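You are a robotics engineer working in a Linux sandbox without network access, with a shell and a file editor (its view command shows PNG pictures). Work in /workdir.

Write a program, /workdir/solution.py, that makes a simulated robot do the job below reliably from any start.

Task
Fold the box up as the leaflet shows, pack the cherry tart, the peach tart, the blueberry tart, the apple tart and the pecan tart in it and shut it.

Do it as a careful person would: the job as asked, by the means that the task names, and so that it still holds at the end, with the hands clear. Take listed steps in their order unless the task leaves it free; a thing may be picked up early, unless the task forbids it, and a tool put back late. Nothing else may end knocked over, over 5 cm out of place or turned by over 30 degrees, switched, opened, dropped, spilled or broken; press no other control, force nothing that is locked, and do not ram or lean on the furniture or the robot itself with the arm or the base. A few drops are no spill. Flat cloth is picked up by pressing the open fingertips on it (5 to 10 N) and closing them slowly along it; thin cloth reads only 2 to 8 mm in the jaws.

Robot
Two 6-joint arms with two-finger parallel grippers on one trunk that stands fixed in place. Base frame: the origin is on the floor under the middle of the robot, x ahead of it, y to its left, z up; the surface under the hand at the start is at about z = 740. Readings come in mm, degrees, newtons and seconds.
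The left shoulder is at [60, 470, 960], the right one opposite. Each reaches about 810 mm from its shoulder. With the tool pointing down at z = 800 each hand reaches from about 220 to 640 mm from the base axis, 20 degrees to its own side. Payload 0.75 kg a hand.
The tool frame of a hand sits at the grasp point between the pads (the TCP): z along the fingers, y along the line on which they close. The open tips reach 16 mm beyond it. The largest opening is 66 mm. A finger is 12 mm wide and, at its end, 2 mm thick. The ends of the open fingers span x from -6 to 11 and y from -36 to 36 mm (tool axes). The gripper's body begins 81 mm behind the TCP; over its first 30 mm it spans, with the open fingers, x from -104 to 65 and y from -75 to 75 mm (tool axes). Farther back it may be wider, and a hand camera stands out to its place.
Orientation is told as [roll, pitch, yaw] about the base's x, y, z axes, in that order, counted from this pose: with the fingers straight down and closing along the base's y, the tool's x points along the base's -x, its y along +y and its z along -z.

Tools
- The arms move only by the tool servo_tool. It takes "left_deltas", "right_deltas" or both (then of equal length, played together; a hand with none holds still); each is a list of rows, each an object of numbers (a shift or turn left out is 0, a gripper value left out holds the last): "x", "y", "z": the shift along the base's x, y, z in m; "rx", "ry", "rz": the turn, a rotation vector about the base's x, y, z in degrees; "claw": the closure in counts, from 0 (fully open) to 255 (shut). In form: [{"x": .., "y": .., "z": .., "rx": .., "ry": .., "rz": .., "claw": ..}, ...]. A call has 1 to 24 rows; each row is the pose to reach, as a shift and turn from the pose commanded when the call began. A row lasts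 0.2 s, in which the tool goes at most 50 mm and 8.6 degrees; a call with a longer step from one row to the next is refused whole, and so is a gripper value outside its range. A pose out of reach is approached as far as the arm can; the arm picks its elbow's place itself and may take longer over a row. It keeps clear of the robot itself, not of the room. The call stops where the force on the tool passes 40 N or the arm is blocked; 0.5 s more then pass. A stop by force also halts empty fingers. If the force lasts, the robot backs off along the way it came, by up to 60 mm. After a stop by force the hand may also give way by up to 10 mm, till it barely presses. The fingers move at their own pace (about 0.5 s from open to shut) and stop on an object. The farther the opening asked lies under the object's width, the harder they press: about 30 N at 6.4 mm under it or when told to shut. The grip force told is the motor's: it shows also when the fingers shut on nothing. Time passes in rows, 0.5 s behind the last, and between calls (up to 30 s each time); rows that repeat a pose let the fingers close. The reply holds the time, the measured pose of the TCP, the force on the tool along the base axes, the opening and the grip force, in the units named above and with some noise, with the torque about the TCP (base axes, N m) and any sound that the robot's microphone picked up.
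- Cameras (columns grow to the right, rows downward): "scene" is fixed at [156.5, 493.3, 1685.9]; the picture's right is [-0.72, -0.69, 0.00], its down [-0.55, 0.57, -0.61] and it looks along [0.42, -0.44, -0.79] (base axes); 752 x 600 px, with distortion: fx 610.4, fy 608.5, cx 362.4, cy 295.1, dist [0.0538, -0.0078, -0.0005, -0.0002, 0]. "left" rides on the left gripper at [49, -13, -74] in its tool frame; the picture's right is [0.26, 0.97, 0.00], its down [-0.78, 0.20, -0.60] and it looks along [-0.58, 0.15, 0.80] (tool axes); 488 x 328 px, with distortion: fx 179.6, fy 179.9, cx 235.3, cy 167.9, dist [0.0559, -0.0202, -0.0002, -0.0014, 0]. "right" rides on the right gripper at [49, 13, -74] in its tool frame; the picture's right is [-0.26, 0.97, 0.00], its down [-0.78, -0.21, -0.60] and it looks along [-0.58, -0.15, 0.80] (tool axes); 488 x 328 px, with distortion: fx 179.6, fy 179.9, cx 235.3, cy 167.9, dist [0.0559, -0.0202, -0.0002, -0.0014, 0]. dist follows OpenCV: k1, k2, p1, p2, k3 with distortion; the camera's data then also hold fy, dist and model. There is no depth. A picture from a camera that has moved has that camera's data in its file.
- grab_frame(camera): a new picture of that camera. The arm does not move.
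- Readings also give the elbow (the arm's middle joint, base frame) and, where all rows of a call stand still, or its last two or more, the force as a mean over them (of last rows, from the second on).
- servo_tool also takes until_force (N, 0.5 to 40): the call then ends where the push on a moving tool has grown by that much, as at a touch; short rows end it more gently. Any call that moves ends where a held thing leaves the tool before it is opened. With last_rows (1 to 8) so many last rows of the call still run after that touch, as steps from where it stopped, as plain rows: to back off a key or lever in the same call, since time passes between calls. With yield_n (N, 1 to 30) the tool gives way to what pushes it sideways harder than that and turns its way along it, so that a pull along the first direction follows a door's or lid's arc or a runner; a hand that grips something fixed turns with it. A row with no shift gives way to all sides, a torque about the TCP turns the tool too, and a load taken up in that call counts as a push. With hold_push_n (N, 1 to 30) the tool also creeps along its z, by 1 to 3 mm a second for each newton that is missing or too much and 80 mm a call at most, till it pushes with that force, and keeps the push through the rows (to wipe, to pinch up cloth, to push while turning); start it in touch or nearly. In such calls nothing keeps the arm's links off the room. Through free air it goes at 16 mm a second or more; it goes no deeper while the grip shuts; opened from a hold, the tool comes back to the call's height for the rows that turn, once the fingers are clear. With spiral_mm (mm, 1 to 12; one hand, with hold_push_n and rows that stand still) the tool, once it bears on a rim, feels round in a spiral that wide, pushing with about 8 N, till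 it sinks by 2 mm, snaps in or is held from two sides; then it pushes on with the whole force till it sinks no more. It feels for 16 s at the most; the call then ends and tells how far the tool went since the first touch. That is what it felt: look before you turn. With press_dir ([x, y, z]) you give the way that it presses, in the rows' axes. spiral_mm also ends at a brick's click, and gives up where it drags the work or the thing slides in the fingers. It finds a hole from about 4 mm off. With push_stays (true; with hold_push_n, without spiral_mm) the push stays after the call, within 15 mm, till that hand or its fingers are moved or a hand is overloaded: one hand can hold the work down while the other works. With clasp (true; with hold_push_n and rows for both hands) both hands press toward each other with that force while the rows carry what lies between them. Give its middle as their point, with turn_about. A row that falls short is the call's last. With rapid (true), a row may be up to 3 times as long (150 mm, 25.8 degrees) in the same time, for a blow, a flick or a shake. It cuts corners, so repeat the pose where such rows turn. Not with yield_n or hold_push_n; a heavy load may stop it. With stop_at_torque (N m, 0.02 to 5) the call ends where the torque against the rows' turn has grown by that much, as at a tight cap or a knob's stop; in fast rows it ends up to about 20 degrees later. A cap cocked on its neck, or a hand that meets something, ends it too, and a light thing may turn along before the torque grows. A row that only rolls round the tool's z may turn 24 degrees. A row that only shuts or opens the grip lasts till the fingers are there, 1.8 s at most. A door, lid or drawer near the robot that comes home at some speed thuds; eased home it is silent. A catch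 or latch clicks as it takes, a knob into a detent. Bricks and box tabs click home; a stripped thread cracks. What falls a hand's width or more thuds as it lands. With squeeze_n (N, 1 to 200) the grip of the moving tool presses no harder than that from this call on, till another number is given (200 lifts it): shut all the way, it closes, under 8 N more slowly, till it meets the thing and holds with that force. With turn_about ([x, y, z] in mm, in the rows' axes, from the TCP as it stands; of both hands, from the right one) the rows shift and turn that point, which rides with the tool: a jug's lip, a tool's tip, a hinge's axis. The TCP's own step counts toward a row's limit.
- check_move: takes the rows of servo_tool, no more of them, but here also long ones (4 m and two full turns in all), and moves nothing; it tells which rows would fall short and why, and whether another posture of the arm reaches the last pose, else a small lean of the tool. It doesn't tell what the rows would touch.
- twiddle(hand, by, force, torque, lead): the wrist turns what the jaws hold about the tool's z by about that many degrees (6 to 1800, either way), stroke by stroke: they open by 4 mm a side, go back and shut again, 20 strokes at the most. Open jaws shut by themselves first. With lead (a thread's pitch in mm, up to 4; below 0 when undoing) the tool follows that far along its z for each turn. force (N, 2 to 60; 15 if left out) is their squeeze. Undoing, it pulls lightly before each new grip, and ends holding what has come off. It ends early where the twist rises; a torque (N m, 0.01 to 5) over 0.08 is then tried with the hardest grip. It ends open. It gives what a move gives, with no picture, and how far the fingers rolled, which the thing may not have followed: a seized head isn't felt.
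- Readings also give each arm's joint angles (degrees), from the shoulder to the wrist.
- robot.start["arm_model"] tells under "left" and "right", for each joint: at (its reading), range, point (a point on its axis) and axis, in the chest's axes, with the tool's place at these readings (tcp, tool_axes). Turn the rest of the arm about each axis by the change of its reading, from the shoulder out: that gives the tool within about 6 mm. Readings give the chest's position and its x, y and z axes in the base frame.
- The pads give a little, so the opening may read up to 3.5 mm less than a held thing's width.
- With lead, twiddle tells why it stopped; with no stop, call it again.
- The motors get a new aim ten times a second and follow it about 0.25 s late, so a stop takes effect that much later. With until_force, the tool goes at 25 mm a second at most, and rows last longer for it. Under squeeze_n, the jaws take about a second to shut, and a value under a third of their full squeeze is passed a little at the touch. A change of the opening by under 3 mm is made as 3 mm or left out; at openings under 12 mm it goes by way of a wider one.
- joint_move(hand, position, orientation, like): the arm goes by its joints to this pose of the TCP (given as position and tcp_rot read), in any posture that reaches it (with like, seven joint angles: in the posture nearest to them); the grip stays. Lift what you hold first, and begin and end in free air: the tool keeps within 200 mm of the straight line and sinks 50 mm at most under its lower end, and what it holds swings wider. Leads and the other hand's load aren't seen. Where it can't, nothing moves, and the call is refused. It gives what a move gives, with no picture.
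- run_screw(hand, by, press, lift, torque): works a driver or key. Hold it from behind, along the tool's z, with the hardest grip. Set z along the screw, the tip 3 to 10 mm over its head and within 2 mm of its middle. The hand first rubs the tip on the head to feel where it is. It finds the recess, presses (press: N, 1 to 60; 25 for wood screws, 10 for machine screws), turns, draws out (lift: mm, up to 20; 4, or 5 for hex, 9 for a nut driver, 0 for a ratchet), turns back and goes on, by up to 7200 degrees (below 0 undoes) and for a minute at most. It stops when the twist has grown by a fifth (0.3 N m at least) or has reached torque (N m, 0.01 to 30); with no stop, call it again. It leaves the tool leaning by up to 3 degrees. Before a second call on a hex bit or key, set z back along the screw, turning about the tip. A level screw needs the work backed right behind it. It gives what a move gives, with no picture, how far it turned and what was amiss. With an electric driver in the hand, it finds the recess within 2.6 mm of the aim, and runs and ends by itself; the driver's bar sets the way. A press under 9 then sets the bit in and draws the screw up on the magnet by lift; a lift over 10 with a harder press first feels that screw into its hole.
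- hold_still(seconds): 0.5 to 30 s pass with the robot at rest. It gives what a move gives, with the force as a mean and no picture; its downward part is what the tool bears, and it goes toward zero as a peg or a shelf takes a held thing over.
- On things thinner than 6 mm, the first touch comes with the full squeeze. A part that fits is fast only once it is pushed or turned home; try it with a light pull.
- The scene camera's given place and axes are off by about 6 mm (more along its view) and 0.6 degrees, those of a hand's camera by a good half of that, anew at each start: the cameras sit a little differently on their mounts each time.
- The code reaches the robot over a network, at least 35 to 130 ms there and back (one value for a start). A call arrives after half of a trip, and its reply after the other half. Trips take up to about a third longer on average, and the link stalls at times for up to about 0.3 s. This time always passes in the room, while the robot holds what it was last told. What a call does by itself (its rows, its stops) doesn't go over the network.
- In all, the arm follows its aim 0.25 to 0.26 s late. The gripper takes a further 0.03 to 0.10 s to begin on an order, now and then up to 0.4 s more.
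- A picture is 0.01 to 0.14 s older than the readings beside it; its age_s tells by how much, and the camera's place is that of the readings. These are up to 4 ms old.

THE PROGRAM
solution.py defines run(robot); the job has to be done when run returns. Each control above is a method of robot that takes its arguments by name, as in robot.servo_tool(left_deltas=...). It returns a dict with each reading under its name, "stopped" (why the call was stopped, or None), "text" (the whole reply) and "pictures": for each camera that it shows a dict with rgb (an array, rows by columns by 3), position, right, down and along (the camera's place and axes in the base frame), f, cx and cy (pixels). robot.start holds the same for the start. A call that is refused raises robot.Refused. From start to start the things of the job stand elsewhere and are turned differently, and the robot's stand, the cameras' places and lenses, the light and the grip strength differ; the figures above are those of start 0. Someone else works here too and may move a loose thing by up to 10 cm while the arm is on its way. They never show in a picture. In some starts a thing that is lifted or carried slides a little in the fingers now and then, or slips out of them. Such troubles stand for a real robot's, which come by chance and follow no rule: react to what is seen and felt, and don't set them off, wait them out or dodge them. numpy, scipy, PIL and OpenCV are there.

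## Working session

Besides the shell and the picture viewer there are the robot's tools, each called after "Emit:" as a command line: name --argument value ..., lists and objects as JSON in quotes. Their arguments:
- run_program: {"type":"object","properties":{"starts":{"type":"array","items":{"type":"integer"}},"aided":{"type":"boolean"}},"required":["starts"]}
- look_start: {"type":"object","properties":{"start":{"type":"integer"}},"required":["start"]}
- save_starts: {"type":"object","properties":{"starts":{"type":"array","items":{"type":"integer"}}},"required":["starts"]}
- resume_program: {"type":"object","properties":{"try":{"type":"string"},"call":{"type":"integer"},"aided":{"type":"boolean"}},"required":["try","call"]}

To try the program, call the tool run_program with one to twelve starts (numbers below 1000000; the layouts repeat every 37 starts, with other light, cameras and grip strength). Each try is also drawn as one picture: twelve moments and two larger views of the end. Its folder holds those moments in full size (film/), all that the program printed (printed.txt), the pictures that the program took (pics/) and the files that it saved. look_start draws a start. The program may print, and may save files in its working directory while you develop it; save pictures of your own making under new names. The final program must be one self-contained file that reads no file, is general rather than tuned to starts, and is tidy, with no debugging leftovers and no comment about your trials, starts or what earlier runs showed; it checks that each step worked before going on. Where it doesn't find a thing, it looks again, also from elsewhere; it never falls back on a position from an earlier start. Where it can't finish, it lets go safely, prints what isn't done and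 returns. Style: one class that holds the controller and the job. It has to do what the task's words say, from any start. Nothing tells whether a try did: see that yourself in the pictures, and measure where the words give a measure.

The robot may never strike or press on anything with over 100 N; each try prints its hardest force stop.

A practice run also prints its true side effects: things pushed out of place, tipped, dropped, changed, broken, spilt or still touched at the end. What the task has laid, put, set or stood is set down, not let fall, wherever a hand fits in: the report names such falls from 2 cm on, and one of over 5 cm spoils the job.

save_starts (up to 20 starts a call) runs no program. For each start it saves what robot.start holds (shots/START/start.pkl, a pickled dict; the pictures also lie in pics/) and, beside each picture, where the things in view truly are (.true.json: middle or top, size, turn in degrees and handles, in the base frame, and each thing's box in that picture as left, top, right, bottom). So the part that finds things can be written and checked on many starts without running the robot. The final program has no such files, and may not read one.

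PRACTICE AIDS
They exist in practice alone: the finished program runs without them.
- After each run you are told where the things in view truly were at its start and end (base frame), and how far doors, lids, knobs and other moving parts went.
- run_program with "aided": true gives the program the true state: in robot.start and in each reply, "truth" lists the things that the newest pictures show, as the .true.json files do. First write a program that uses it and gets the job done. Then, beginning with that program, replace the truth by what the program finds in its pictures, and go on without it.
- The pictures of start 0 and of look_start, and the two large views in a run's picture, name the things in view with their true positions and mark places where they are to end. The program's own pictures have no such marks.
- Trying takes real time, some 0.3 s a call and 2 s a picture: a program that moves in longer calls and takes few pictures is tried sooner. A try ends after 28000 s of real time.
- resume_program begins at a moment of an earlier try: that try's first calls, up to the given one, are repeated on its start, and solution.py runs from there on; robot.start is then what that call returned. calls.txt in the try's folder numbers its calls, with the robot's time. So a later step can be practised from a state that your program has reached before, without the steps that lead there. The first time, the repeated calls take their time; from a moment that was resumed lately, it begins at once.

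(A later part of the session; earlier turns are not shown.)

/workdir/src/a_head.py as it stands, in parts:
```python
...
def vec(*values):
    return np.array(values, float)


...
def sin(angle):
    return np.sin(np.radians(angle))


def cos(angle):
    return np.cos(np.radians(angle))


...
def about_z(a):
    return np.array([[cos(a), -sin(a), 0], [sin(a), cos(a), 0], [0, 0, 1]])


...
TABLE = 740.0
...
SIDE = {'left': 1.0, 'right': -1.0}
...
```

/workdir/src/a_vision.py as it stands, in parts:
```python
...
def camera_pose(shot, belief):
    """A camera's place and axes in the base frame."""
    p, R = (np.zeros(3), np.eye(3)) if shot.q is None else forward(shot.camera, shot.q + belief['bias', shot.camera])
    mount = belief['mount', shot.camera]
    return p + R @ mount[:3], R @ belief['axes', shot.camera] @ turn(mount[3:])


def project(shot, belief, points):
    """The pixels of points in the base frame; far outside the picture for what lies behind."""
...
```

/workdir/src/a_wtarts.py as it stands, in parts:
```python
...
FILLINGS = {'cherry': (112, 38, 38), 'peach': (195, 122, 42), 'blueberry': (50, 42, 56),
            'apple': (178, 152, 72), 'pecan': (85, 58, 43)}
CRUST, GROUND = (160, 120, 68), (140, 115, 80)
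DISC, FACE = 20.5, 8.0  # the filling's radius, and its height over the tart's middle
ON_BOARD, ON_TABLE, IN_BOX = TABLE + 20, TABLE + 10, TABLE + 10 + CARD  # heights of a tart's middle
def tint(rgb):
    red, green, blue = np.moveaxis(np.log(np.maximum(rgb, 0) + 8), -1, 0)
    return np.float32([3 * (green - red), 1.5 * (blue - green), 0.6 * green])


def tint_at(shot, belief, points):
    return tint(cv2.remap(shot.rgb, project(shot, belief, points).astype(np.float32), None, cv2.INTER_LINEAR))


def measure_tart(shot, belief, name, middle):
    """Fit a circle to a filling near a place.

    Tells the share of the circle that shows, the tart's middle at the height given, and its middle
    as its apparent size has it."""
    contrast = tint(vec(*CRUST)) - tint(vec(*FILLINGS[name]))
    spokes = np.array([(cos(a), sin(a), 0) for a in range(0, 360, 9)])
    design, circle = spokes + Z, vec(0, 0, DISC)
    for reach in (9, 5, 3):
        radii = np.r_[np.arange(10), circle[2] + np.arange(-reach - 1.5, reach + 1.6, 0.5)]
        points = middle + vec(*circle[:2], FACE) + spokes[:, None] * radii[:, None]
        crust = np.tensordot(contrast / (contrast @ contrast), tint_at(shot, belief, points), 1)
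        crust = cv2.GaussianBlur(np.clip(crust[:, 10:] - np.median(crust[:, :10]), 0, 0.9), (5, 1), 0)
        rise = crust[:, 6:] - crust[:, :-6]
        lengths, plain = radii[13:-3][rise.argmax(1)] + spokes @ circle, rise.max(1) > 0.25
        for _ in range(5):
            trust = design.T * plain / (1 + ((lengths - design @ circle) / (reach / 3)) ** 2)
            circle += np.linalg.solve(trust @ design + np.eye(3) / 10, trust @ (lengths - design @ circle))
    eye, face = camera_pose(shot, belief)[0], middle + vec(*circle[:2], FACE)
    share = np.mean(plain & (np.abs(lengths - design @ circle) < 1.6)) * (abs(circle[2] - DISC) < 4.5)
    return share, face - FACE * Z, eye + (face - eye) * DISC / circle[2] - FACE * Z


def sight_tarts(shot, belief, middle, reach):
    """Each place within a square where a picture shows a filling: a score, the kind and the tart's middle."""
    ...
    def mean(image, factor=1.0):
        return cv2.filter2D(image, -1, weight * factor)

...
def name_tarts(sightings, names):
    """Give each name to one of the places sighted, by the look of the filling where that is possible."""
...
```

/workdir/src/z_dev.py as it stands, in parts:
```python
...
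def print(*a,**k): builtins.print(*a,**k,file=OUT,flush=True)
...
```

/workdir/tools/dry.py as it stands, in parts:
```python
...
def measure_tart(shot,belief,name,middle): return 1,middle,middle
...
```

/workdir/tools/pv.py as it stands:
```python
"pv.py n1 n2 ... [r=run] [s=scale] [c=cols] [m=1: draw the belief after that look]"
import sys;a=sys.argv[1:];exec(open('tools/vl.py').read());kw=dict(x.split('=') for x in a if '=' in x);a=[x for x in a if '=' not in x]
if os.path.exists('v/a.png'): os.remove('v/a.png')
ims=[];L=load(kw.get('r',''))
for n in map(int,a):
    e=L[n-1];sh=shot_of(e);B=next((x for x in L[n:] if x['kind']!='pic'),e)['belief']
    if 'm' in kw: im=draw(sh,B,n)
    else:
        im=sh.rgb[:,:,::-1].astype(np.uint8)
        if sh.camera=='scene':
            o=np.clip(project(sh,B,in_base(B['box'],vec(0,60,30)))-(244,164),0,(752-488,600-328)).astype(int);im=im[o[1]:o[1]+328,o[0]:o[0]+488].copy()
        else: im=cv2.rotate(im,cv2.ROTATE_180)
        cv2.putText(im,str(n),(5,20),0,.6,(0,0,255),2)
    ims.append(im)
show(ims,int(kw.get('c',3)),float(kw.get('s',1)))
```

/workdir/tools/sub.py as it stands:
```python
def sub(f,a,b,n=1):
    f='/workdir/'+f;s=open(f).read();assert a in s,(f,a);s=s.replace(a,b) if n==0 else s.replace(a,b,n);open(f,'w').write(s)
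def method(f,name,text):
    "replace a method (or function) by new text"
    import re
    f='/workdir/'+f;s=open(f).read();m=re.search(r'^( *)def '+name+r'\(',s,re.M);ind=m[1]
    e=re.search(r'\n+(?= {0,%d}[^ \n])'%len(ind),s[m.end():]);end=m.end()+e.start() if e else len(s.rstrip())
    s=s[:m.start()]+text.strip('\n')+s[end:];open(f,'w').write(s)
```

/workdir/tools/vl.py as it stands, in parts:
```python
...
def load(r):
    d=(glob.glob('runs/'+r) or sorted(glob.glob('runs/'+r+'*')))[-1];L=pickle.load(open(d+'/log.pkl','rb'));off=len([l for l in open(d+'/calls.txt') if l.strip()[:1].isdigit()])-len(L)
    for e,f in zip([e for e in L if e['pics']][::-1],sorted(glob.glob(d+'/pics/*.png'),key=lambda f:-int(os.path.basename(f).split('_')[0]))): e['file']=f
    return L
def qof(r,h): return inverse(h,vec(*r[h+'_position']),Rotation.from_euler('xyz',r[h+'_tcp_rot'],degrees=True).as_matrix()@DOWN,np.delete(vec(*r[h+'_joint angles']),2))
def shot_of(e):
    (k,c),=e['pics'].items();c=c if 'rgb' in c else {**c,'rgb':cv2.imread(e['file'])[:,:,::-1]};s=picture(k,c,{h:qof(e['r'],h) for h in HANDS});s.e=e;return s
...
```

View /workdir/v/a.png

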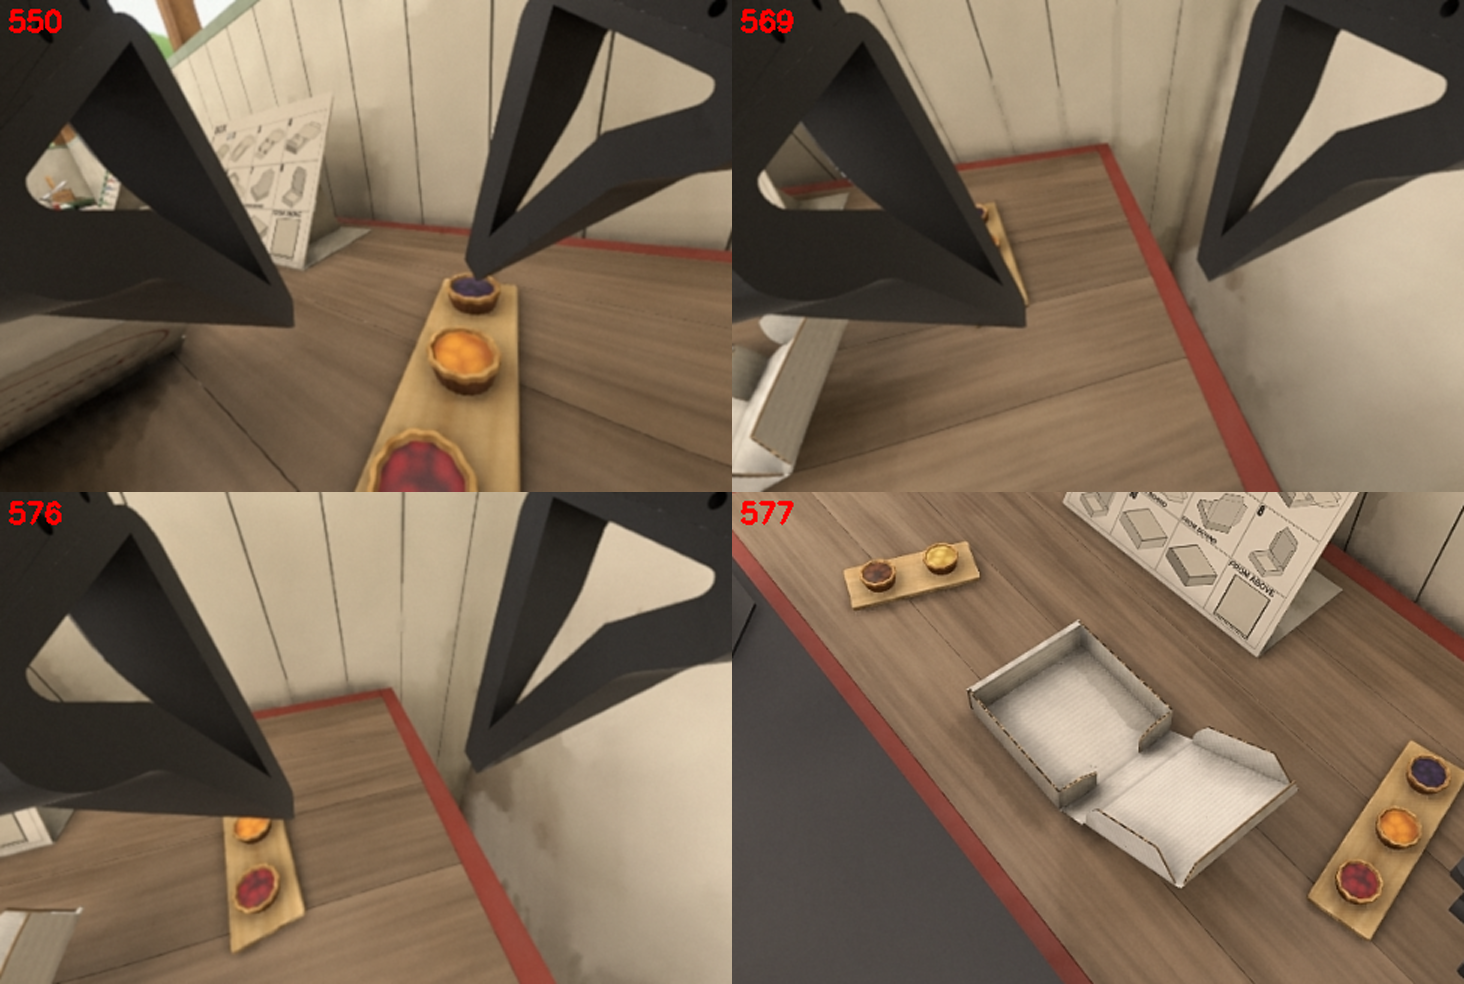

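```bash
cd /workdir && python3 - <<'E'
exec(open('tools/vl.py').read())
import glob
for d in sorted(glob.glob('runs/068_*')):
    L=load(d[5:]);out=[]
    for i,e in enumerate(L):
        if e['pics'] and e['where'].startswith('hover'):
            (h,c),=e['pics'].items();p,R=e['arms'][h]['goal']
            tip=p+R@vec(3,0,13);mid=vec(*tip[:2],ON_BOARD+8)
            sh=SimpleNamespace(camera=h,q=qof(e['r'],h),lens=np.array([[c['f'],0,c['cx']],[0,c['fy'],c['cy']],[0,0,1]]),distortion=vec(*c['dist']))
            ring=mid+np.array([(25*cos(a),25*sin(a),0) for a in range(0,360,20)])
            uv=project(sh,e['belief'],ring)
            out.append('%s t%.0f h%.0f v%.0f..%.0f'%(h[0],np.degrees(np.arccos(-R[2,2])),tip[2]-ON_BOARD,uv[:,1].min(),uv[:,1].max()))
    print(d[9:],' | '.join(out))
E
sed -n 1,60p src/f_steps.py
```

```text
start140 r t18 h120 v20..81 | r t18 h45 v66..131 | r t12 h120 v36..93 | r t12 h45 v70..137 | r t12 h120 v36..93 | r t12 h45 v70..137 | l t12 h120 v34..92 | l t12 h45 v65..134 | l t12 h120 v31..90 | l t12 h45 v66..135
start179 r t15 h120 v17..82 | r t15 h45 v55..130 | r t12 h120 v26..88 | r t12 h45 v58..133 | r t12 h120 v25..88 | r t12 h45 v57..132 | l t12 h120 v42..98 | l t12 h45 v74..138 | l t12 h120 v41..96 | l t12 h45 v74..139
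start217 r t33 h120 v-42..42 | r t33 h120 v-50..38 | r t33 h120 v-48..39 | r t33 h120 v-47..39
start255 r t18 h120 v14..79 | r t18 h45 v63..132 | r t15 h120 v26..86 | r t15 h45 v62..132 | r t12 h120 v34..92 | r t12 h45 v67..137 | l t12 h120 v37..95 | l t12 h45 v69..137 | l t12 h120 v38..96 | l t12 h45 v72..140
start293 r t18 h120 v21..82 | r t18 h45 v66..132 | r t12 h120 v37..94 | r t12 h45 v71..139 | r t12 h120 v34..93 | r t12 h45 v70..139 | l t12 h120 v35..95 | l t12 h45 v73..143 | l t12 h120 v31..92 | l t12 h45 v68..140
start331 r t15 h120 v30..88 | r t15 h45 v71..136 | r t12 h120 v34..91 | r t12 h45 v71..137 | r t12 h120 v34..92 | r t12 h45 v69..136 | l t12 h120 v40..96 | l t12 h45 v75..140 | l t12 h120 v40..96 | l t12 h45 v77..141
start369 r t15 h120 v20..85 | r t15 h45 v63..137 | r t12 h120 v29..93 | r t12 h45 v64..139 | r t12 h120 v30..93 | r t12 h45 v62..139 | l t12 h120 v31..90 | l t12 h45 v64..134 | l t12 h120 v24..85 | l t12 h45 v63..134 | l t12 h120 v30..90 | l t12 h45 v64..134
start372 r t18 h120 v12..78 | r t18 h45 v58..130 | r t12 h120 v28..90 | r t12 h45 v62..135 | r t12 h120 v28..90 | r t12 h45 v61..135 | l t12 h120 v37..94 | l t12 h45 v66..134 | l t12 h120 v33..92 | l t12 h45 v67..135
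start412 r t24 h120 v-4..64 | r t24 h45 v56..122 | r t21 h120 v4..70 | r t21 h45 v53..122 | r t12 h120 v30..89 | r t12 h45 v64..132 | l t12 h120 v38..94 | l t12 h45 v73..137 | l t12 h120 v36..93 | l t12 h45 v72..138
start450 r t15 h120 v25..86 | r t15 h45 v65..135 | r t12 h120 v35..93 | r t12 h45 v68..137 | r t12 h120 v34..93 | r t12 h45 v67..136 | l t12 h120 v29..90 | l t12 h45 v60..134 | l t12 h120 v28..90 | l t12 h45 v63..136
start503 r t15 h120 v20..84 | r t15 h45 v59..132 | r t12 h120 v32..92 | r t12 h45 v64..135 | r t12 h120 v28..89 | r t12 h45 v64..135 | l t12 h120 v32..92 | l t12 h45 v61..135 | l t12 h120 v28..91 | l t12 h45 v63..136
start518 r t15 h120 v24..86 | r t15 h45 v67..135 | r t12 h120 v33..92 | r t12 h45 v67..137 | r t24 h120 v-2..67 | r t24 h45 v60..127 | l t12 h120 v27..88 | l t12 h45 v61..134 | l t12 h120 v26..88 | l t12 h45 v62..135

    # ---- Holding and shifting the box ----

    def end_of(self, hand):
        """The sign of the box's y at the end where a hand works."""
        return -1 if hand == self.front else 1

    def lengthwise(self, hand, tilt, upright=True, skew=0.0):
        """Tool axes for fingers that point along the box from the hand's own end.

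        Upright jaws have one finger above the other; skew turns the fingers away from the robot."""
        azimuth = -self.end_of(hand) * (90 + skew * self.near)
        return facing(azimuth, tilt, 90 * SIDE[hand] * upright)

    def hold(self, hand, force=16.0, x=0.0, looking=True):
        """Press the box's floor on the table; once the front wall stands, from over that wall."""
        if hand == self.front:
            y, tilt = (10, 28) if self.angles['front'] > 30 else (45, 35)
        else:
            y, tilt = (60, 35) if x or self.angles['front ear', 1] > 60 else (45, 35)
        spot = vec(x, y * self.end_of(hand), CARD)
        way = self.to_base([spot, spot + 90 * Z])
        R = max((self.lengthwise(hand, tilt + more, skew=15 + 2 * more) for more in (0, -4, 4, -8, 8)),
                key=lambda R: min(ease(hand, way, self.axes @ R), 5))
        self.press(hand, *spot[:2], R, force, looking)

    def stand_back(self, hand, distance=190.0, height=130.0):
        self.let_up(hand)
        self.travel(hand, (0, distance * self.end_of(hand), height), self.lengthwise(hand, 30), height=height)

    def stages_to(self, goal):
        """Places for the box in small steps from where it is to a goal."""
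        change = vec(*goal[:2] - self.box[:2], wrap(goal[2] - self.box[2]))
        count = int(max(np.hypot(*change[:2]) / 6, abs(change[2]) / 2, 4))
        return [self.box + change * min(step / count, 1) for step in range(1, count + 3)]

    def slide_blank(self, goal):
        """Slide the blank over the table under two hands that press on it."""
        spots, turns = {self.front: -120 * Y, self.back: 150 * Y}, {}
        for hand in HANDS:
            self.let_up(hand)
        for hand, spot in spots.items():
            way = [in_base(box, spot + height * Z) for box in (self.box, goal) for height in (0, 90)]
            self.press(hand, *spot[:2], self.axes.T @ easy_axes(hand, way, range(10, 43, 4)), 7)
        for hand in HANDS:
            spots[hand], turns[hand] = vec(*self.aimed(hand)[:2], CARD + 1), self.arms[hand].goal[1]
        rows = {hand: [] for hand in HANDS}
        for box in self.stages_to(goal):
            shifts = {hand: in_base(box, spot) - self.to_base(spot) for hand, spot in spots.items()}
            self.set_frame(*box)
            for hand, shift in shifts.items():
                rows[hand].append(self.rows(hand, spots[hand], self.axes.T @ turns[hand])[-1])
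                rows[hand][-1].force = 2.8 * shift / (np.linalg.norm(shift) + 0.5) - 7 * Z
        self.play(rows)
        for hand in HANDS:
            self.let_up(hand)

    def slide_tray(self, goal):
        """Slide the box over the table by its locked front wall."""
        hand, grip = self.front, vec(0, -91.5, 42)
```

```bash
cd /workdir && sed -n '/== 11/,$p' runs/068_start369/out.txt | cut -c1-160; python3 - <<'E'
exec(open('tools/vl.py').read())
L=load('068_start369')
print([(i+1,e['where'].split(':')[0],list(e['pics'])[0][0]) for i,e in enumerate(L) if e['pics'] and e['where'].split(':')[0] in('hover','count_in')])
E
```

```text
== 11 pack the cherry tart call 501 t 837 box [359.  -1. 178.] lane 20
[506 l slide_tray] 0.92  was(-1 1 -0)
[516 l inspect] 0.93  was(-1 -2 0)
[532 r put] 0.77  was(1 1 0)
   in box [ 2.5 -0.8] None
== 12 pack the peach tart call 538 t 892 box [405.  18. 180.] lane 20
[551 r put] 0.81  was(-0 -0 -0)
   in box False None
   EXPECT pack:1456
Trying to pack the peach tart: it is not seen in the box.
[565 r inspect] 0.84  was(-0 -1 0) back=33 lid=-0
[568 l inspect] 0.92  was(-0 1 -0)
   in box [-36.2  50.1] None
== 13 pack the blueberry tart call 570 t 938 box [404.  18. 180.] lane 20
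[585 r put] 0.86  was(0 0 0)
   in box [41.6 49.9] None
== 14 pack the apple tart call 591 t 968 box [404.  18. 180.] lane 20
   EXPECT pick:1413
Trying to pack the apple tart: it is not where it was.
[604 r inspect] 0.85  was(-1 -1 0) back=32 lid=-0
[607 l inspect] 0.92  was(-0 1 -0)
   in box False None
[634 l put] 0.86  was(1 -0 0)
   in box [-38.  -57.6] None
== 15 pack the pecan tart call 640 t 1032 box [404.  17. 180.] lane 20
[651 l put] 0.83  was(-0 1 -0)
   in box [ 43.8 -47.8] None
== 16 shut the box call 657 t 1056 box [403.  18. 180.] lane 20
[668 l tuck_flap] 0.93  was(-2 1 -1) lid=62
[684 l inspect] 0.92  was(-3 1 -1) back=89 lid=92
== 17 withdraw call 685 t 1115 box [398.  20. 181.] lane 20
time 1129.2 calls 694
[(523, 'hover', 'r'), (525, 'hover', 'r'), (538, 'count_in', 'r'), (542, 'hover', 'r'), (544, 'hover', 'r'), (557, 'count_in', 'r'), (570, 'count_in', 'l'), (576, 'hover', 'r'), (578, 'hover', 'r'), (591, 'count_in', 'r'), (595, 'hover', 'l'), (597, 'hover', 'l'), (609, 'count_in', 'l'), (626, 'hover', 'l'), (628, 'hover', 'l'), (640, 'count_in', 'l'), (643, 'hover', 'l'), (645, 'hover', 'l'), (657, 'count_in', 'l')]
```

```bash
cd /workdir && cat tools/lg.py; sed -n '/== 16/,$p' runs/068_start255/out.txt | cut -c1-160;  sed -n '/== 16/,$p' runs/068_start293/out.txt | cut -c1-160; for s in 140 179 331 369 372 412 450 503 518; do sed -n '/== 16/,$p' runs/068_start$s/out.txt | grep -E "tuck|inspect" | cut -c1-160 | tr '\n' ' '; echo; done
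```

```text
"lg.py run a b : calls with aim, error, force, opening"
import sys;a=sys.argv[1:];exec(open('tools/vl.py').read());L=load(a[0]);np.set_printoptions(precision=0,suppress=True)
prev=None
for i in range(int(a[1])-1,min(int(a[2]),len(L))):
    e=L[i];B=e['belief'];o=[]
    if e['kind']=='pic': continue
    for h in HANDS:
        A=e['arms'][h]
        if prev is None or np.abs(A['goal'][0]-prev['arms'][h]['goal'][0]).max()>.01 or A['opening']!=prev['arms'][h]['opening'] or np.abs(A['force']-prev['arms'][h]['force']).max()>.01 or 'all' in a:
            p,R=forward(h,qof(e['r'],h)+B['bias',h]);M=about_z(B['box'][2]);g=A['goal'][0]+A['goal'][1]@TIP
            o.append(f"{h[0]} {(g-vec(*B['box'][:2],740))@M} err {((p+R@TIP-g)@M).round(1).tolist()} F {vec(*e['r'][h+'_force'])@M} op {A['opening']:.0f}/{e['r'][h+'_opening']} g {e['r'][h+'_grasp_force']}")
    prev=e
    if o and(len(a)<4 or a[3]=='all' or a[3] in e['where']): print(i+1,e['where'],*o)
== 16 shut the box call 626 t 1083 box [403.  20. 180.] lane 20
[637 l tuck_flap] 0.93  was(-4 4 -1) lid=62
[653 l inspect] 0.90  was(1 35 -1) back=80 lid=95
   EXPECT shut:1520
Trying to shut the box: the lid does not stay shut.
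[661 r inspect] 0.86  was(0 -3 0) back=78 lid=95 flap=87
[666 l slide_tray] 0.85  was(-1 -1 -0)
[676 l inspect] 0.81  was(7 -4 0)
   !685 swing_lid:1473 stopped in row 4 (right hand): the force on the tool passed its limit 
Trying to shut the box: the right hand was stopped.
[695 r inspect] 0.76  was(7 -77 1) back=87 lid=94 flap=30
[700 l slide_tray] 0.72  was(0 -0 -0)
[710 l inspect] 0.79  was(6 -17 0)
[713 l slide_tray] 0.71  was(-1 1 -0)
[723 l inspect] 0.80  was(6 -15 0)
[726 l slide_tray] 0.71  was(-0 0 -0)
[736 l inspect] 0.79  was(7 -15 -0)
   !745 swing_lid:1473 stopped in row 4 (right hand): the force on the tool passed its limit 
Trying to shut the box: the right hand was stopped.
[755 r inspect] 0.77  was(6 -85 -0) back=87 lid=94 flap=34
[760 l slide_tray] 0.77  was(1 0 -0)
[770 l inspect] 0.82  was(5 -17 0)
[773 l slide_tray] 0.76  was(-1 1 -0)
[784 l inspect] 0.82  was(6 -16 0)
[787 l slide_tray] 0.77  was(-1 1 -0)
[797 l inspect] 0.82  was(7 -17 0)
   !806 swing_lid:1473 stopped in row 4 (right hand): the force on the tool passed its limit 
Trying to shut the box: the right hand was stopped.
Not done: shut the box
== 17 withdraw call 808 t 1435 box [412.   3. 180.] lane 20
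time 1451.9 calls 818
== 16 shut the box call 631 t 1113 box [402.  19. 180.] lane 20
[642 l tuck_flap] 0.88  was(-0 2 -1) lid=66
[660 l inspect] 0.86  was(-2 26 -0) back=86 lid=89
== 17 withdraw call 661 t 1176 box [400.  47. 180.] lane 20
time 1194.5 calls 670
[626 l tuck_flap] 0.89  was(2 1 -0) lid=63 [644 l inspect] 0.86  was(-5 20 -0) back=86 lid=96 
[647 l tuck_flap] 0.88  was(-0 2 0) lid=63 [663 l inspect] 0.92  was(-3 8 -0) back=89 lid=92 
[624 l tuck_flap] 0.89  was(-1 1 -0) lid=63 [640 l inspect] 0.95  was(-2 6 -0) back=88 lid=93 
[668 l tuck_flap] 0.93  was(-2 1 -1) lid=62 [684 l inspect] 0.92  was(-3 1 -1) back=89 lid=92 
[646 l tuck_flap] 0.97  was(-1 0 -0) lid=64 [662 l inspect] 0.93  was(-1 12 -0) back=87 lid=95 
[619 l tuck_flap] 0.90  was(-1 1 -0) lid=63 [635 l inspect] 0.95  was(-1 -0 -0) back=88 lid=93 
[631 l tuck_flap] 0.91  was(1 1 -0) lid=64 [647 l inspect] 0.93  was(-3 1 -0) back=89 lid=92 
[629 l tuck_flap] 0.88  was(-1 4 -0) lid=64 [647 l inspect] 0.91  was(-1 5 -1) back=89 lid=92 
[617 l tuck_flap] 0.85  was(1 -0 -0) lid=62 [633 l inspect] 0.89  was(-4 6 -1) back=88 lid=93 
```

```bash
cd /workdir && python3 tools/pv.py 557 595 597 628 r=068_start369 s=1.4 c=2; cp v/a.png v/b.png; echo 255; python3 tools/lg.py 068_start255 637 653 | cut -c1-210; echo 293; python3 tools/lg.py 068_start293 642 660 | cut -c1-210; echo 412; python3 tools/lg.py 068_start412 619 635 | cut -c1-210
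```

```text
255
639 tuck_flap:1497 l [  0. -74. 102.] err [1.8, -1.3, -3.4] F [-6.  7. -1.] op 49/48.3 g 0.5 r [ -4.  12. 101.] err [-0.1, -1.4, 1.8] F [4. 2. 2.] op 0/0.0 g 25.8
640 tuck_flap:1498 r [ -4.  27. 126.] err [0.7, 0.5, -0.6] F [-5. -5. -3.] op 0/0.0 g 25.6
641 tuck_flap:1499 r [  0. 120.  40.] err [2.3, 0.8, -1.0] F [5. 3. 2.] op 0/0.0 g 25.9
642 tuck_flap:1501 r [  0. 100.  40.] err [0.4, 0.8, -0.1] F [4. 4. 2.] op 0/0.0 g 25.6
643 tuck_flap:1503 l [ -0. -64.  92.] err [2.9, -1.0, -3.8] F [-0. -3.  3.] op 34/34.8 g 1.6 r [  0. 100.  40.] err [0.4, -0.5, -0.6] F [4. 8. 4.] op 0/0.0 g 25.9
644 tuck_flap:1504 l [  0. -70.  57.] err [3.2, 2.4, 4.8] F [ 5. -8. 15.] op 36/34.2 g 0.1
645 tuck_flap:1508 l [  0. -88.  64.] err [1.6, -0.6, -4.9] F [ 5. -5.  2.] op 60/60.3 g 0.3 r [ -0. 103.  40.] err [2.8, -1.1, 1.1] F [-3. -2. -4.] op 0/0.0 g 26.1
646 tuck_flap:1509 l [  0. -91.  45.] err [0.9, 3.4, 12.8] F [ 8. -6. 33.] op 60/60.6 g 0.3
648 tuck_flap:1511 r [ -0. 128.  65.] err [1.2, 0.3, 0.3] F [-5. -4. -4.] op 0/0.0 g 25.9
649 stand_back:969 r [ -0. 128. 130.] err [-2.2, 0.2, -0.8] F [-0. -0. -4.] op 0/0.0 g 26.0
650 stand_back:969 r [  0. 190. 130.] err [0.6, -1.0, -0.6] F [-6. -4. -2.] op 0/0.0 g 26.0
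651 inspect:922 l [  0. -91. 130.] err [-0.2, -1.3, -6.6] F [ 0.  0. -3.] op 60/60.3 g 0.0
652 inspect:922 l [ 10. -90. 130.] err [1.8, -1.7, -4.8] F [-5.  6. -2.] op 66/66.0 g 0.1
293
644 tuck_flap:1497 l [ -0. -74. 102.] err [1.7, -0.5, -0.7] F [-6.  6. -1.] op 49/49.1 g 0.2 r [  0.  11. 101.] err [-1.6, -1.7, -1.1] F [2. 2. 2.] op 0/0.0 g 25.6
645 tuck_flap:1498 r [  0.  26. 126.] err [-0.2, 0.5, 1.2] F [-5. -5. -4.] op 0/0.0 g 25.6
646 tuck_flap:1499 r [  0. 120.  40.] err [-1.5, -0.2, 0.3] F [1. 0. 2.] op 0/0.0 g 25.8
647 tuck_flap:1501 r [  0. 100.  40.] err [-2.1, 0.9, -1.2] F [3. 5. 2.] op 0/0.0 g 25.6
648 tuck_flap:1503 l [  0. -64.  92.] err [1.9, -1.6, -2.7] F [-2. -4.  4.] op 34/33.7 g 1.2 r [  0. 100.  40.] err [-1.6, -0.6, -1.3] F [3. 9. 4.] op 0/0.0 g 25.6
649 tuck_flap:1504 l [ -0. -70.  57.] err [3.2, 2.2, 5.0] F [ 3. -6. 14.] op 36/36.2 g 0.1
650 tuck_flap:1508 l [  0. -88.  64.] err [1.4, -0.8, -3.1] F [ 5. -4.  2.] op 60/59.8 g 0.3 r [ -0. 103.  40.] err [0.3, 0.3, 1.8] F [-4. -3. -4.] op 0/0.0 g 26.2
651 tuck_flap:1509 l [ -0. -91.  45.] err [-0.1, 2.9, 14.0] F [ 7. -6. 33.] op 60/59.9 g 1.0
653 tuck_flap:1511 r [ -0. 128.  65.] err [-1.0, -0.8, 0.8] F [-4. -3. -4.] op 0/0.0 g 25.5
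654 stand_back:969 r [ -0. 128. 130.] err [-1.7, 1.6, 1.1] F [-1.  0. -3.] op 0/0.0 g 25.6
655 stand_back:969 r [ -0. 190. 130.] err [-0.6, -0.1, 1.0] F [-4. -3. -2.] op 0/0.0 g 25.5
656 let_up:836 l [ -1. -88.  60.] err [-2.0, 0.2, 4.3] F [ 1. -2. -3.] op 60/59.8 g 0.1
657 let_up:837 l [ -1. -88.  73.] err [-0.7, -0.9, -1.9] F [ 0.  0. -3.] op 60/59.8 g 0.0
658 inspect:922 l [ -1. -88. 130.] err [-0.6, -0.7, -3.4] F [-1. -0. -3.] op 60/59.8 g 0.1
659 inspect:922 l [ 10. -90. 130.] err [1.5, -2.4, -3.0] F [-5.  5. -1.] op 66/65.7 g 0.1
412
621 tuck_flap:1497 l [  0. -74. 102.] err [-0.8, 0.7, 2.4] F [-6.  6. -1.] op 49/49.1 g 0.0 r [ -1.  10. 101.] err [-1.2, -0.9, 0.8] F [3. 3. 1.] op 0/0.0 g 21.8
622 tuck_flap:1498 r [ -1.  25. 126.] err [-0.1, -0.2, -0.6] F [-5. -6. -3.] op 0/0.0 g 21.4
623 tuck_flap:1499 r [ -0. 120.  40.] err [-1.7, 1.1, 0.1] F [3. 2. 2.] op 0/0.0 g 21.0
624 tuck_flap:1501 r [  0. 100.  40.] err [-0.2, 0.2, -0.8] F [5. 6. 2.] op 0/0.0 g 21.0
625 tuck_flap:1503 l [  0. -64.  92.] err [0.4, 1.3, -0.6] F [-2. -2.  3.] op 34/34.6 g 0.9 r [  0. 100.  40.] err [-0.5, -0.0, -1.8] F [1. 7. 2.] op 0/0.0 g 20.8
626 tuck_flap:1504 l [ -0. -70.  57.] err [2.1, 4.2, 4.8] F [-0. -2.  8.] op 36/36.4 g 0.1
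627 tuck_flap:1508 l [ -0. -88.  64.] err [0.9, 1.8, 1.0] F [ 6. -3.  2.] op 60/59.8 g 0.6 r [ -0. 103.  40.] err [-0.3, -0.1, 0.5] F [-5. -5. -4.] op 0/0.0 g 21.3
628 tuck_flap:1509 l [ -0. -91.  45.] err [-0.4, 1.0, 0.2] F [-1.  1.  3.] op 60/59.8 g 0.5
630 tuck_flap:1511 r [ -0. 128.  65.] err [0.7, -0.3, 1.1] F [-5. -5. -4.] op 0/0.0 g 20.7
631 stand_back:969 r [ -0. 128. 130.] err [-0.2, 0.4, -0.1] F [-0.  0. -3.] op 0/0.0 g 21.6
632 stand_back:969 r [ -0. 190. 130.] err [0.1, -0.2, 0.1] F [-6. -4. -2.] op 0/0.0 g 21.1
633 inspect:922 l [ -0. -91. 130.] err [-0.9, -2.4, 0.3] F [ 0. -1. -3.] op 60/59.8 g 0.1
634 inspect:922 l [ 10. -90. 130.] err [-0.3, 1.0, 1.6] F [-5.  5. -0.] op 66/65.8 g 0.1
```

View /workdir/v/b.png

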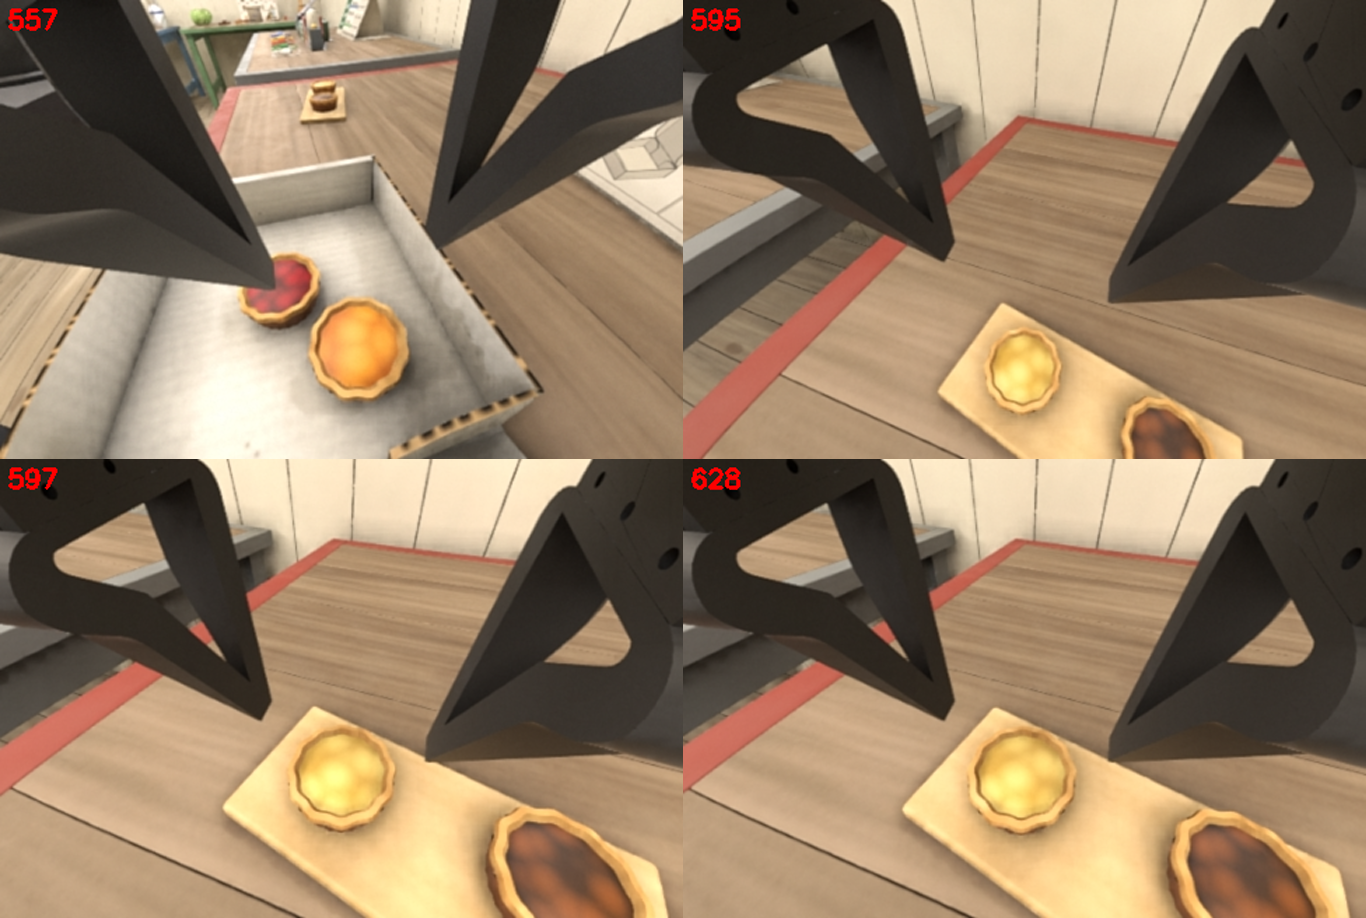

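```bash
cd /workdir && cat > tools/tb.py <<'E'
"tart bench: collect the close hover and in-box pictures"
exec(open('tools/vl.py').read())
out=[]
for d in sorted(glob.glob('runs/06[1478]_*')):
    try: L=load(d[5:]);M=pickle.load(open(d+'/marks.pkl','rb'))
    except Exception as x: continue
    for i,e in enumerate(L):
        w=e['where'].split(':')[0]
        if e['pics'] and w in('hover','count_in') and 'file' in e:
            st=max([m[0] for m in M if m[1]<=i],default=None)
            if st is None or not 11<=st<=15: continue
            (h,c),=e['pics'].items();p,R=e['arms'][h]['goal'];tip=p+R@vec(3,0,13)
            kind='box' if w=='count_in' else 'close' if tip[2]<ON_BOARD+60 else 'far'
            out.append(dict(run=d[5:],n=i+1,kind=kind,name=list(FILLINGS)[st-11],tip=tip,file=e['file'],q=qof(e['r'],h),c=c,h=h,belief=e['belief'],truth={t['name'][:-5]:t['centre'] for t in e['truth'] or [] if t['name'].endswith('tart')}))
pickle.dump(out,open('v/tb.pkl','wb'));print(len(out))
E
python3 tools/tb.py; cat > tools/tb2.py <<'E'
exec(open('tools/vl.py').read())
S=pickle.load(open('v/tb.pkl','rb'))
def sh(s):
    c=s['c'];return SimpleNamespace(camera=s['h'],q=s['q'],rgb=cv2.imread(s['file'])[:,:,::-1].astype(np.float32),lens=np.array([[c['f'],0,c['cx']],[0,c['fy'],c['cy']],[0,0,1]]),distortion=vec(*c['dist']))
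E
python3 - <<'E'
exec(open('tools/tb2.py').read())
for name in FILLINGS:
    r=[]
    for s in S:
        if s['kind']=='close' and s['name']==name:
            share,mid,by=measure_tart(sh(s),s['belief'],name,vec(*s['tip'][:2],ON_BOARD))
            r.append((share,by[2]-ON_BOARD,np.linalg.norm(mid[:2]-s['truth'][name][:2]) if name in s['truth'] else np.nan,s['run'],s['n']))
    r.sort();a=np.array([x[:3] for x in r])
    print(name,len(r),'share',a[:6,0],'by size',np.percentile(a[:,1],[0,10,50,90,100]),'err',np.nanmean(a[:,2]).round(1),np.nanmax(a[:,2]).round(1),[x[3:] for x in r[:3]])
E
```

```text
508
cherry 33 share [0.72 0.9  0.93 0.93 0.95 0.95] by size [-1.7   0.45  2.19  3.59  5.16] err 4.3 12.2 [('064_start7', 586), ('064_start27', 630), ('068_start293', 545)]
peach 33 share [0.78 0.8  0.8  0.82 0.82 0.85] by size [-1.67  2.72  7.32 11.13 13.35] err 4.9 12.2 [('068_start412', 541), ('068_start255', 559), ('067_start18', 578)]
blueberry 33 share [1. 1. 1. 1. 1. 1.] by size [-5.11 -2.24 -0.29  1.66  2.65] err 4.6 9.9 [('064_start13', 592), ('067_start10', 609), ('068_start140', 567)]
apple 34 share [0.38 0.95 0.97 1.   1.   1.  ] by size [-21.18  -3.35  -0.94   0.17   1.37] err 5.1 13.9 [('068_start369', 597), ('068_start369', 628), ('064_start15', 588)]
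pecan 33 share [1. 1. 1. 1. 1. 1.] by size [-2.92 -0.28  1.36  2.74  3.37] err 5.3 13.0 [('061_start23', 681), ('064_start13', 628), ('068_start412', 596)]
```

```bash
cd /workdir && python3 - <<'E'
exec(open('tools/tb2.py').read())
for run,n,name,z in(('068_start369',597,'apple',ON_BOARD),('068_start369',628,'apple',ON_BOARD),('068_start369',557,'peach',IN_BOX)):
    s=next(s for s in S if s['run']==run and s['n']==n);x=sh(s);print(run,n)
    for dx in(-4,0,4):
        print([ '%.2f %s %.0f'%(r[0],(r[1][:2]-s['tip'][:2]).round(1),r[2][2]-z) for dy in(-4,0,4) for r in [measure_tart(x,s['belief'],name,vec(s['tip'][0]+dx,s['tip'][1]+dy,z))]])
    c=vec(*s['tip'][:2],z+8)
    for a in (0,90,180,270):
        pts=c+np.arange(0,34,2)[:,None]*vec(cos(a),sin(a),0)
        rgb=cv2.remap(x.rgb,project(x,s['belief'],pts[None]).astype(np.float32),None,cv2.INTER_LINEAR)[0]
        con=tint(vec(*CRUST))-tint(vec(*FILLINGS[name]));v=con@tint(rgb)/(con@con)
        print(a,(v-v[:5].mean()).round(1))
E
```

```text
068_start369 597
['0.47 [-1.9  0.2] -31', '0.47 [-2.   0.1] -30', '0.38 [-1.4  1.8] -26']
['0.50 [0.7 0.5] -8', '0.38 [-0.9  1.8] -21', '0.42 [-0.3  1.3] -15']
['0.42 [0.1 1. ] -13', '0.42 [0.1 1.1] -14', '0.42 [0. 1.] -14']
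0 [-0.4 -0.2  0.1  0.2  0.3  0.4  0.5  0.5  0.5  0.5  0.7  1.1  1.2  1.1  1.   1.2  1.3]
90 [-0.1 -0.1 -0.   0.   0.2  0.4  0.7  0.8  0.8  0.8  1.   1.6  1.4  1.3  1.2  1.1  0.9]
180 [ 0.1 -0.  -0.  -0.  -0.   0.1  0.  -0.   0.   0.5  1.2  0.8  1.5  1.9  1.4  1.4  1.5]
270 [-0.4 -0.3  0.   0.2  0.4  0.5  0.5  0.5  0.5  0.6  1.   1.2  1.1  1.1  0.9  0.9  0.9]
068_start369 628
['0.95 [0.3 0.4] -5', '0.95 [0.3 0.3] -5', '0.95 [0.3 0.3] -5']
['0.95 [0.3 0.3] -5', '0.95 [0.3 0.3] -5', '0.93 [0.4 0.3] -6']
['0.95 [0.3 0.3] -5', '0.95 [0.3 0.3] -5', '0.95 [0.3 0.4] -5']
0 [-0.4 -0.2  0.1  0.2  0.2  0.2  0.3  0.3  0.4  0.4  0.6  1.1  1.1  0.9  0.8  1.1  1.1]
90 [-0.1 -0.1 -0.   0.   0.2  0.4  0.5  0.6  0.6  0.6  0.9  1.4  1.2  1.1  1.   1.   0.9]
180 [ 0.1  0.  -0.1 -0.1  0.   0.1  0.1  0.  -0.   0.3  1.   1.   1.3  1.7  1.3  1.3  1.3]
270 [-0.3 -0.2  0.   0.2  0.3  0.3  0.3  0.4  0.4  0.4  0.8  1.1  1.   0.9  0.8  0.8  0.8]
068_start369 557
['0.00 [-1.6  0.4] 26', '0.00 [-1.6  0.4] 26', '0.00 [-1.5  0.4] 26']
['0.00 [-1.4  0.5] 25', '0.00 [-1.5  0.4] 26', '0.00 [-1.6  0.4] 26']
['0.00 [-1.6  0.5] 26', '0.00 [-1.6  0.4] 26', '0.00 [-1.6  0.5] 26']
0 [ 0.2  0.  -0.1 -0.1 -0.  -0.  -0.1 -0.1 -0.2 -0.1  0.3  0.6  0.9  1.4  1.6  1.6  1.6]
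90 [-0.2 -0.1  0.   0.1  0.1  0.  -0.1 -0.2 -0.2 -0.3 -0.4 -0.2 -0.1  0.4  0.8  1.2  1.3]
180 [-0.2 -0.   0.1  0.1  0.1  0.1  0.  -0.  -0.   0.   0.   0.1  0.1  0.4  0.7  1.2  1.3]
270 [-0.   0.   0.1 -0.  -0.1 -0.2 -0.4 -0.6 -0.7 -0.7  0.2  0.5  0.4  1.4  1.5  1.5  1.5]
```

```bash
cd /workdir && cat > /tmp/t.py <<'E'
exec(open('tools/tb2.py').read())
def make(base,top,tol):
    def measure(shot, belief, name, middle):
        contrast = tint(vec(*CRUST)) - tint(vec(*FILLINGS[name]))
        spokes = np.array([(cos(a), sin(a), 0) for a in range(0, 360, 9)])
        design, circle = spokes + Z, vec(0, 0, DISC)
        for reach in (9, 5, 3):
            radii = np.r_[np.arange(10)+base[0], circle[2] + np.arange(-reach - 1.5, reach + 1.6, 0.5)]
            points = middle + vec(*circle[:2], FACE) + spokes[:, None] * radii[:, None]
            crust = np.tensordot(contrast / (contrast @ contrast), tint_at(shot, belief, points), 1)
            b=np.median(crust[:, :10]) if base[1]==0 else np.median(crust[:,:10],axis=1,keepdims=True)
            crust = cv2.GaussianBlur(np.clip(crust[:, 10:] - b, base[2], top), (5, 1), 0)
            rise = crust[:, 6:] - crust[:, :-6]
            lengths, plain = radii[13:-3][rise.argmax(1)] + spokes @ circle, rise.max(1) > 0.25
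            for _ in range(5):
                trust = design.T * plain / (1 + ((lengths - design @ circle) / (reach / 3)) ** 2)
                circle += np.linalg.solve(trust @ design + np.eye(3) / 10, trust @ (lengths - design @ circle))
        eye, face = camera_pose(shot, belief)[0], middle + vec(*circle[:2], FACE)
        share = np.mean(plain & (np.abs(lengths - design @ circle) < 1.6)) * (abs(circle[2] - DISC) < tol)
        return share, face - FACE * Z, eye + (face - eye) * DISC / circle[2] - FACE * Z,circle[2]
    return measure
X_=[(s,sh(s)) for s in S if s['name'] in('peach','apple') or s['n']%3==0]
for s,x in X_: x.rgb=x.rgb
for base,top in(((0,0,0),.9),((7,0,0),.9),((7,1,0),.9),((7,0,-.4),.6),((7,0,-.4),.5),((7,0,-.3),.7),((7,1,-.3),.6)):
    m=make(base,top,9);print(base,top)
    for kind in('close','far','box'):
        o=[]
        for name in FILLINGS:
            r=np.array([np.mean([(lambda r:(r[0],r[3]))(m(x,s['belief'],name,vec(s['tip'][0]+d[0],s['tip'][1]+d[1],IN_BOX if kind=='box' else ON_BOARD))) for d in((2,1),)],0) for s,x in X_ if s['kind']==kind and s['name']==name and s['run']!='068_start217' and not(kind=='box' and s['tip'][2]>TABLE+100)])
            o.append('%s %.2f/%.2f r%.0f-%.0f'%(name[:3],*np.sort(r[:,0])[:2],r[:,1].min(),r[:,1].max()))
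        print('  ',kind,*o)
E
python3 /tmp/t.py
```

```text
(0, 0, 0) 0.9
   close che 0.90/0.93 r21-21 pea 0.78/0.78 r20-23 blu 1.00/1.00 r20-21 app 0.53/0.95 r19-21 pec 1.00/1.00 r20-21
   far che 0.93/0.95 r20-21 pea 0.85/0.90 r21-23 blu 1.00/1.00 r20-21 app 0.78/0.90 r19-21 pec 1.00/1.00 r20-21
   box che 0.93/0.95 r21-21 pea 0.75/0.90 r22-25 blu 1.00/1.00 r20-21 app 0.93/0.97 r20-20 pec 1.00/1.00 r20-21
(7, 0, 0) 0.9
   close che 0.90/0.93 r20-21 pea 0.78/0.80 r20-23 blu 1.00/1.00 r20-21 app 0.88/0.97 r20-21 pec 1.00/1.00 r20-21
   far che 0.93/0.95 r20-21 pea 0.88/0.90 r21-23 blu 1.00/1.00 r20-21 app 0.95/0.97 r20-21 pec 1.00/1.00 r20-21
   box che 0.93/0.97 r20-21 pea 0.85/0.90 r22-24 blu 1.00/1.00 r20-21 app 1.00/1.00 r20-21 pec 1.00/1.00 r20-21
(7, 1, 0) 0.9
   close che 0.90/0.93 r20-21 pea 0.75/0.78 r20-23 blu 1.00/1.00 r20-21 app 0.95/0.97 r20-21 pec 1.00/1.00 r20-21
   far che 0.93/0.95 r20-21 pea 0.88/0.90 r21-23 blu 1.00/1.00 r20-21 app 0.97/0.97 r20-21 pec 1.00/1.00 r20-21
   box che 0.95/0.97 r20-20 pea 0.68/0.85 r22-23 blu 1.00/1.00 r20-21 app 0.97/1.00 r20-21 pec 1.00/1.00 r20-21
(7, 0, -0.4) 0.6
   close che 0.88/0.93 r20-21 pea 0.72/0.72 r19-23 blu 1.00/1.00 r19-20 app 0.88/0.93 r19-20 pec 1.00/1.00 r20-21
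   far che 0.93/0.93 r19-20 pea 0.75/0.78 r19-22 blu 1.00/1.00 r19-20 app 0.70/0.93 r19-20 pec 1.00/1.00 r20-20
   box che 0.93/0.93 r20-20 pea 0.68/0.75 r21-22 blu 1.00/1.00 r19-20 app 0.72/0.75 r19-20 pec 1.00/1.00 r20-21
(7, 0, -0.4) 0.5
   close che 0.85/0.85 r20-20 pea 0.62/0.68 r19-22 blu 1.00/1.00 r19-20 app 0.62/0.75 r19-20 pec 1.00/1.00 r19-21
   far che 0.82/0.85 r19-20 pea 0.60/0.62 r19-22 blu 1.00/1.00 r19-20 app 0.55/0.68 r19-20 pec 1.00/1.00 r19-20
   box che 0.78/0.80 r19-20 pea 0.50/0.70 r21-22 blu 1.00/1.00 r19-20 app 0.65/0.68 r19-20 pec 0.97/1.00 r20-20
(7, 0, -0.3) 0.7
   close che 0.90/0.93 r20-21 pea 0.78/0.80 r20-23 blu 1.00/1.00 r19-21 app 0.97/0.97 r19-20 pec 1.00/1.00 r20-21
   far che 0.93/0.93 r19-20 pea 0.75/0.85 r20-22 blu 1.00/1.00 r19-20 app 0.95/0.95 r19-20 pec 1.00/1.00 r20-21
   box che 0.93/0.97 r20-20 pea 0.78/0.80 r21-22 blu 1.00/1.00 r20-20 app 0.82/0.82 r20-20 pec 1.00/1.00 r20-21
(7, 1, -0.3) 0.6
   close che 0.88/0.93 r20-21 pea 0.80/0.85 r20-23 blu 1.00/1.00 r19-20 app 0.90/0.90 r19-20 pec 1.00/1.00 r20-21
   far che 0.88/0.93 r19-20 pea 0.80/0.80 r19-22 blu 1.00/1.00 r19-20 app 0.85/0.90 r19-20 pec 1.00/1.00 r20-20
   box che 0.95/0.97 r20-20 pea 0.72/0.85 r21-22 blu 1.00/1.00 r19-20 app 0.90/0.93 r20-20 pec 1.00/1.00 r20-20
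```

```bash
cd /workdir && cp -r src old/src4 && python3 - <<'E'
exec(open('tools/sub.py').read())
sub('src/a_wtarts.py',"radii = np.r_[np.arange(10), circle[2]","radii = np.r_[np.arange(7, 17), circle[2]")
sub('src/a_wtarts.py',"np.median(crust[:, :10]), 0, 0.9)","np.median(crust[:, :10]), -0.2, 0.75)")
E
cat > /tmp/t2.py <<'E'
import sys
exec(open('tools/vl.py').read())
if len(sys.argv)>1: exec(open(sys.argv[1]).read())
lo={};fp=[];bad=0
for d in sorted(glob.glob('runs/06[478]_*')):
    L=load(d[5:]);M=pickle.load(open(d+'/marks.pkl','rb'));B=L[M[1][1]]['belief'];known={k:np.array(v[1]) for k,v in M[1][2]['tarts'].items()}
    shots=[shot_of(e) for e in [e for e in L if e['pics']][:5]]
    ss=[s for shot in shots for hand,side in SIDE.items() if shot.camera in(hand,'scene') for s in sight_tarts(shot,B,vec(500,300*side,ON_BOARD),400) if np.abs(((s[2]-vec(*B['box'][:2],0))@about_z(B['box'][2]))[:2]).max()>95]
    f=name_tarts(ss,FILLINGS);ok=all(k in f and np.linalg.norm(f[k]-known[k])<15 for k in known) and len(known)==5
    false=[(round(s[0],2),s[1]) for s in ss if min(np.linalg.norm(s[2]-p) for p in known.values())>25]
    n={k:[round(s[0],2) for s in ss if s[1]==k and np.linalg.norm(s[2]-known[k])<25] for k in known}
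    for k in n: lo.setdefault(k,[]).append(max(n[k],default=0))
    if not ok or false: print(d,ok,false)
print({k:sorted(v)[:3] for k,v in lo.items()})
E
(python3 /tmp/t2.py > /tmp/new.txt &  python3 /tmp/t2.py old/src4/a_wtarts.py > /tmp/old.txt; wait); echo new; cat /tmp/new.txt; echo old; cat /tmp/old.txt
```

```text
new
runs/067_start12 False [(np.float64(1.45), 'apple'), (np.float64(1.3), 'apple')]
runs/068_start255 True [(np.float64(1.12), 'pecan')]
{'cherry': [np.float64(1.73), np.float64(1.79), np.float64(1.81)], 'blueberry': [0, np.float64(1.3), np.float64(1.63)], 'peach': [np.float64(1.63), np.float64(1.66), np.float64(1.68)], 'pecan': [np.float64(1.27), np.float64(1.47), np.float64(1.6)], 'apple': [np.float64(1.41), np.float64(1.47), np.float64(1.52)]}
old
runs/064_start1 True [(np.float64(1.13), 'pecan')]
runs/067_start12 False []
runs/067_start18 True [(np.float64(1.18), 'pecan')]
runs/068_start255 True [(np.float64(1.1), 'pecan')]
{'cherry': [np.float64(1.73), np.float64(1.79), np.float64(1.81)], 'blueberry': [0, np.float64(1.27), np.float64(1.63)], 'peach': [np.float64(1.63), np.float64(1.66), np.float64(1.66)], 'pecan': [np.float64(1.27), np.float64(1.47), np.float64(1.6)], 'apple': [np.float64(1.41), np.float64(1.42), np.float64(1.46)]}
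```

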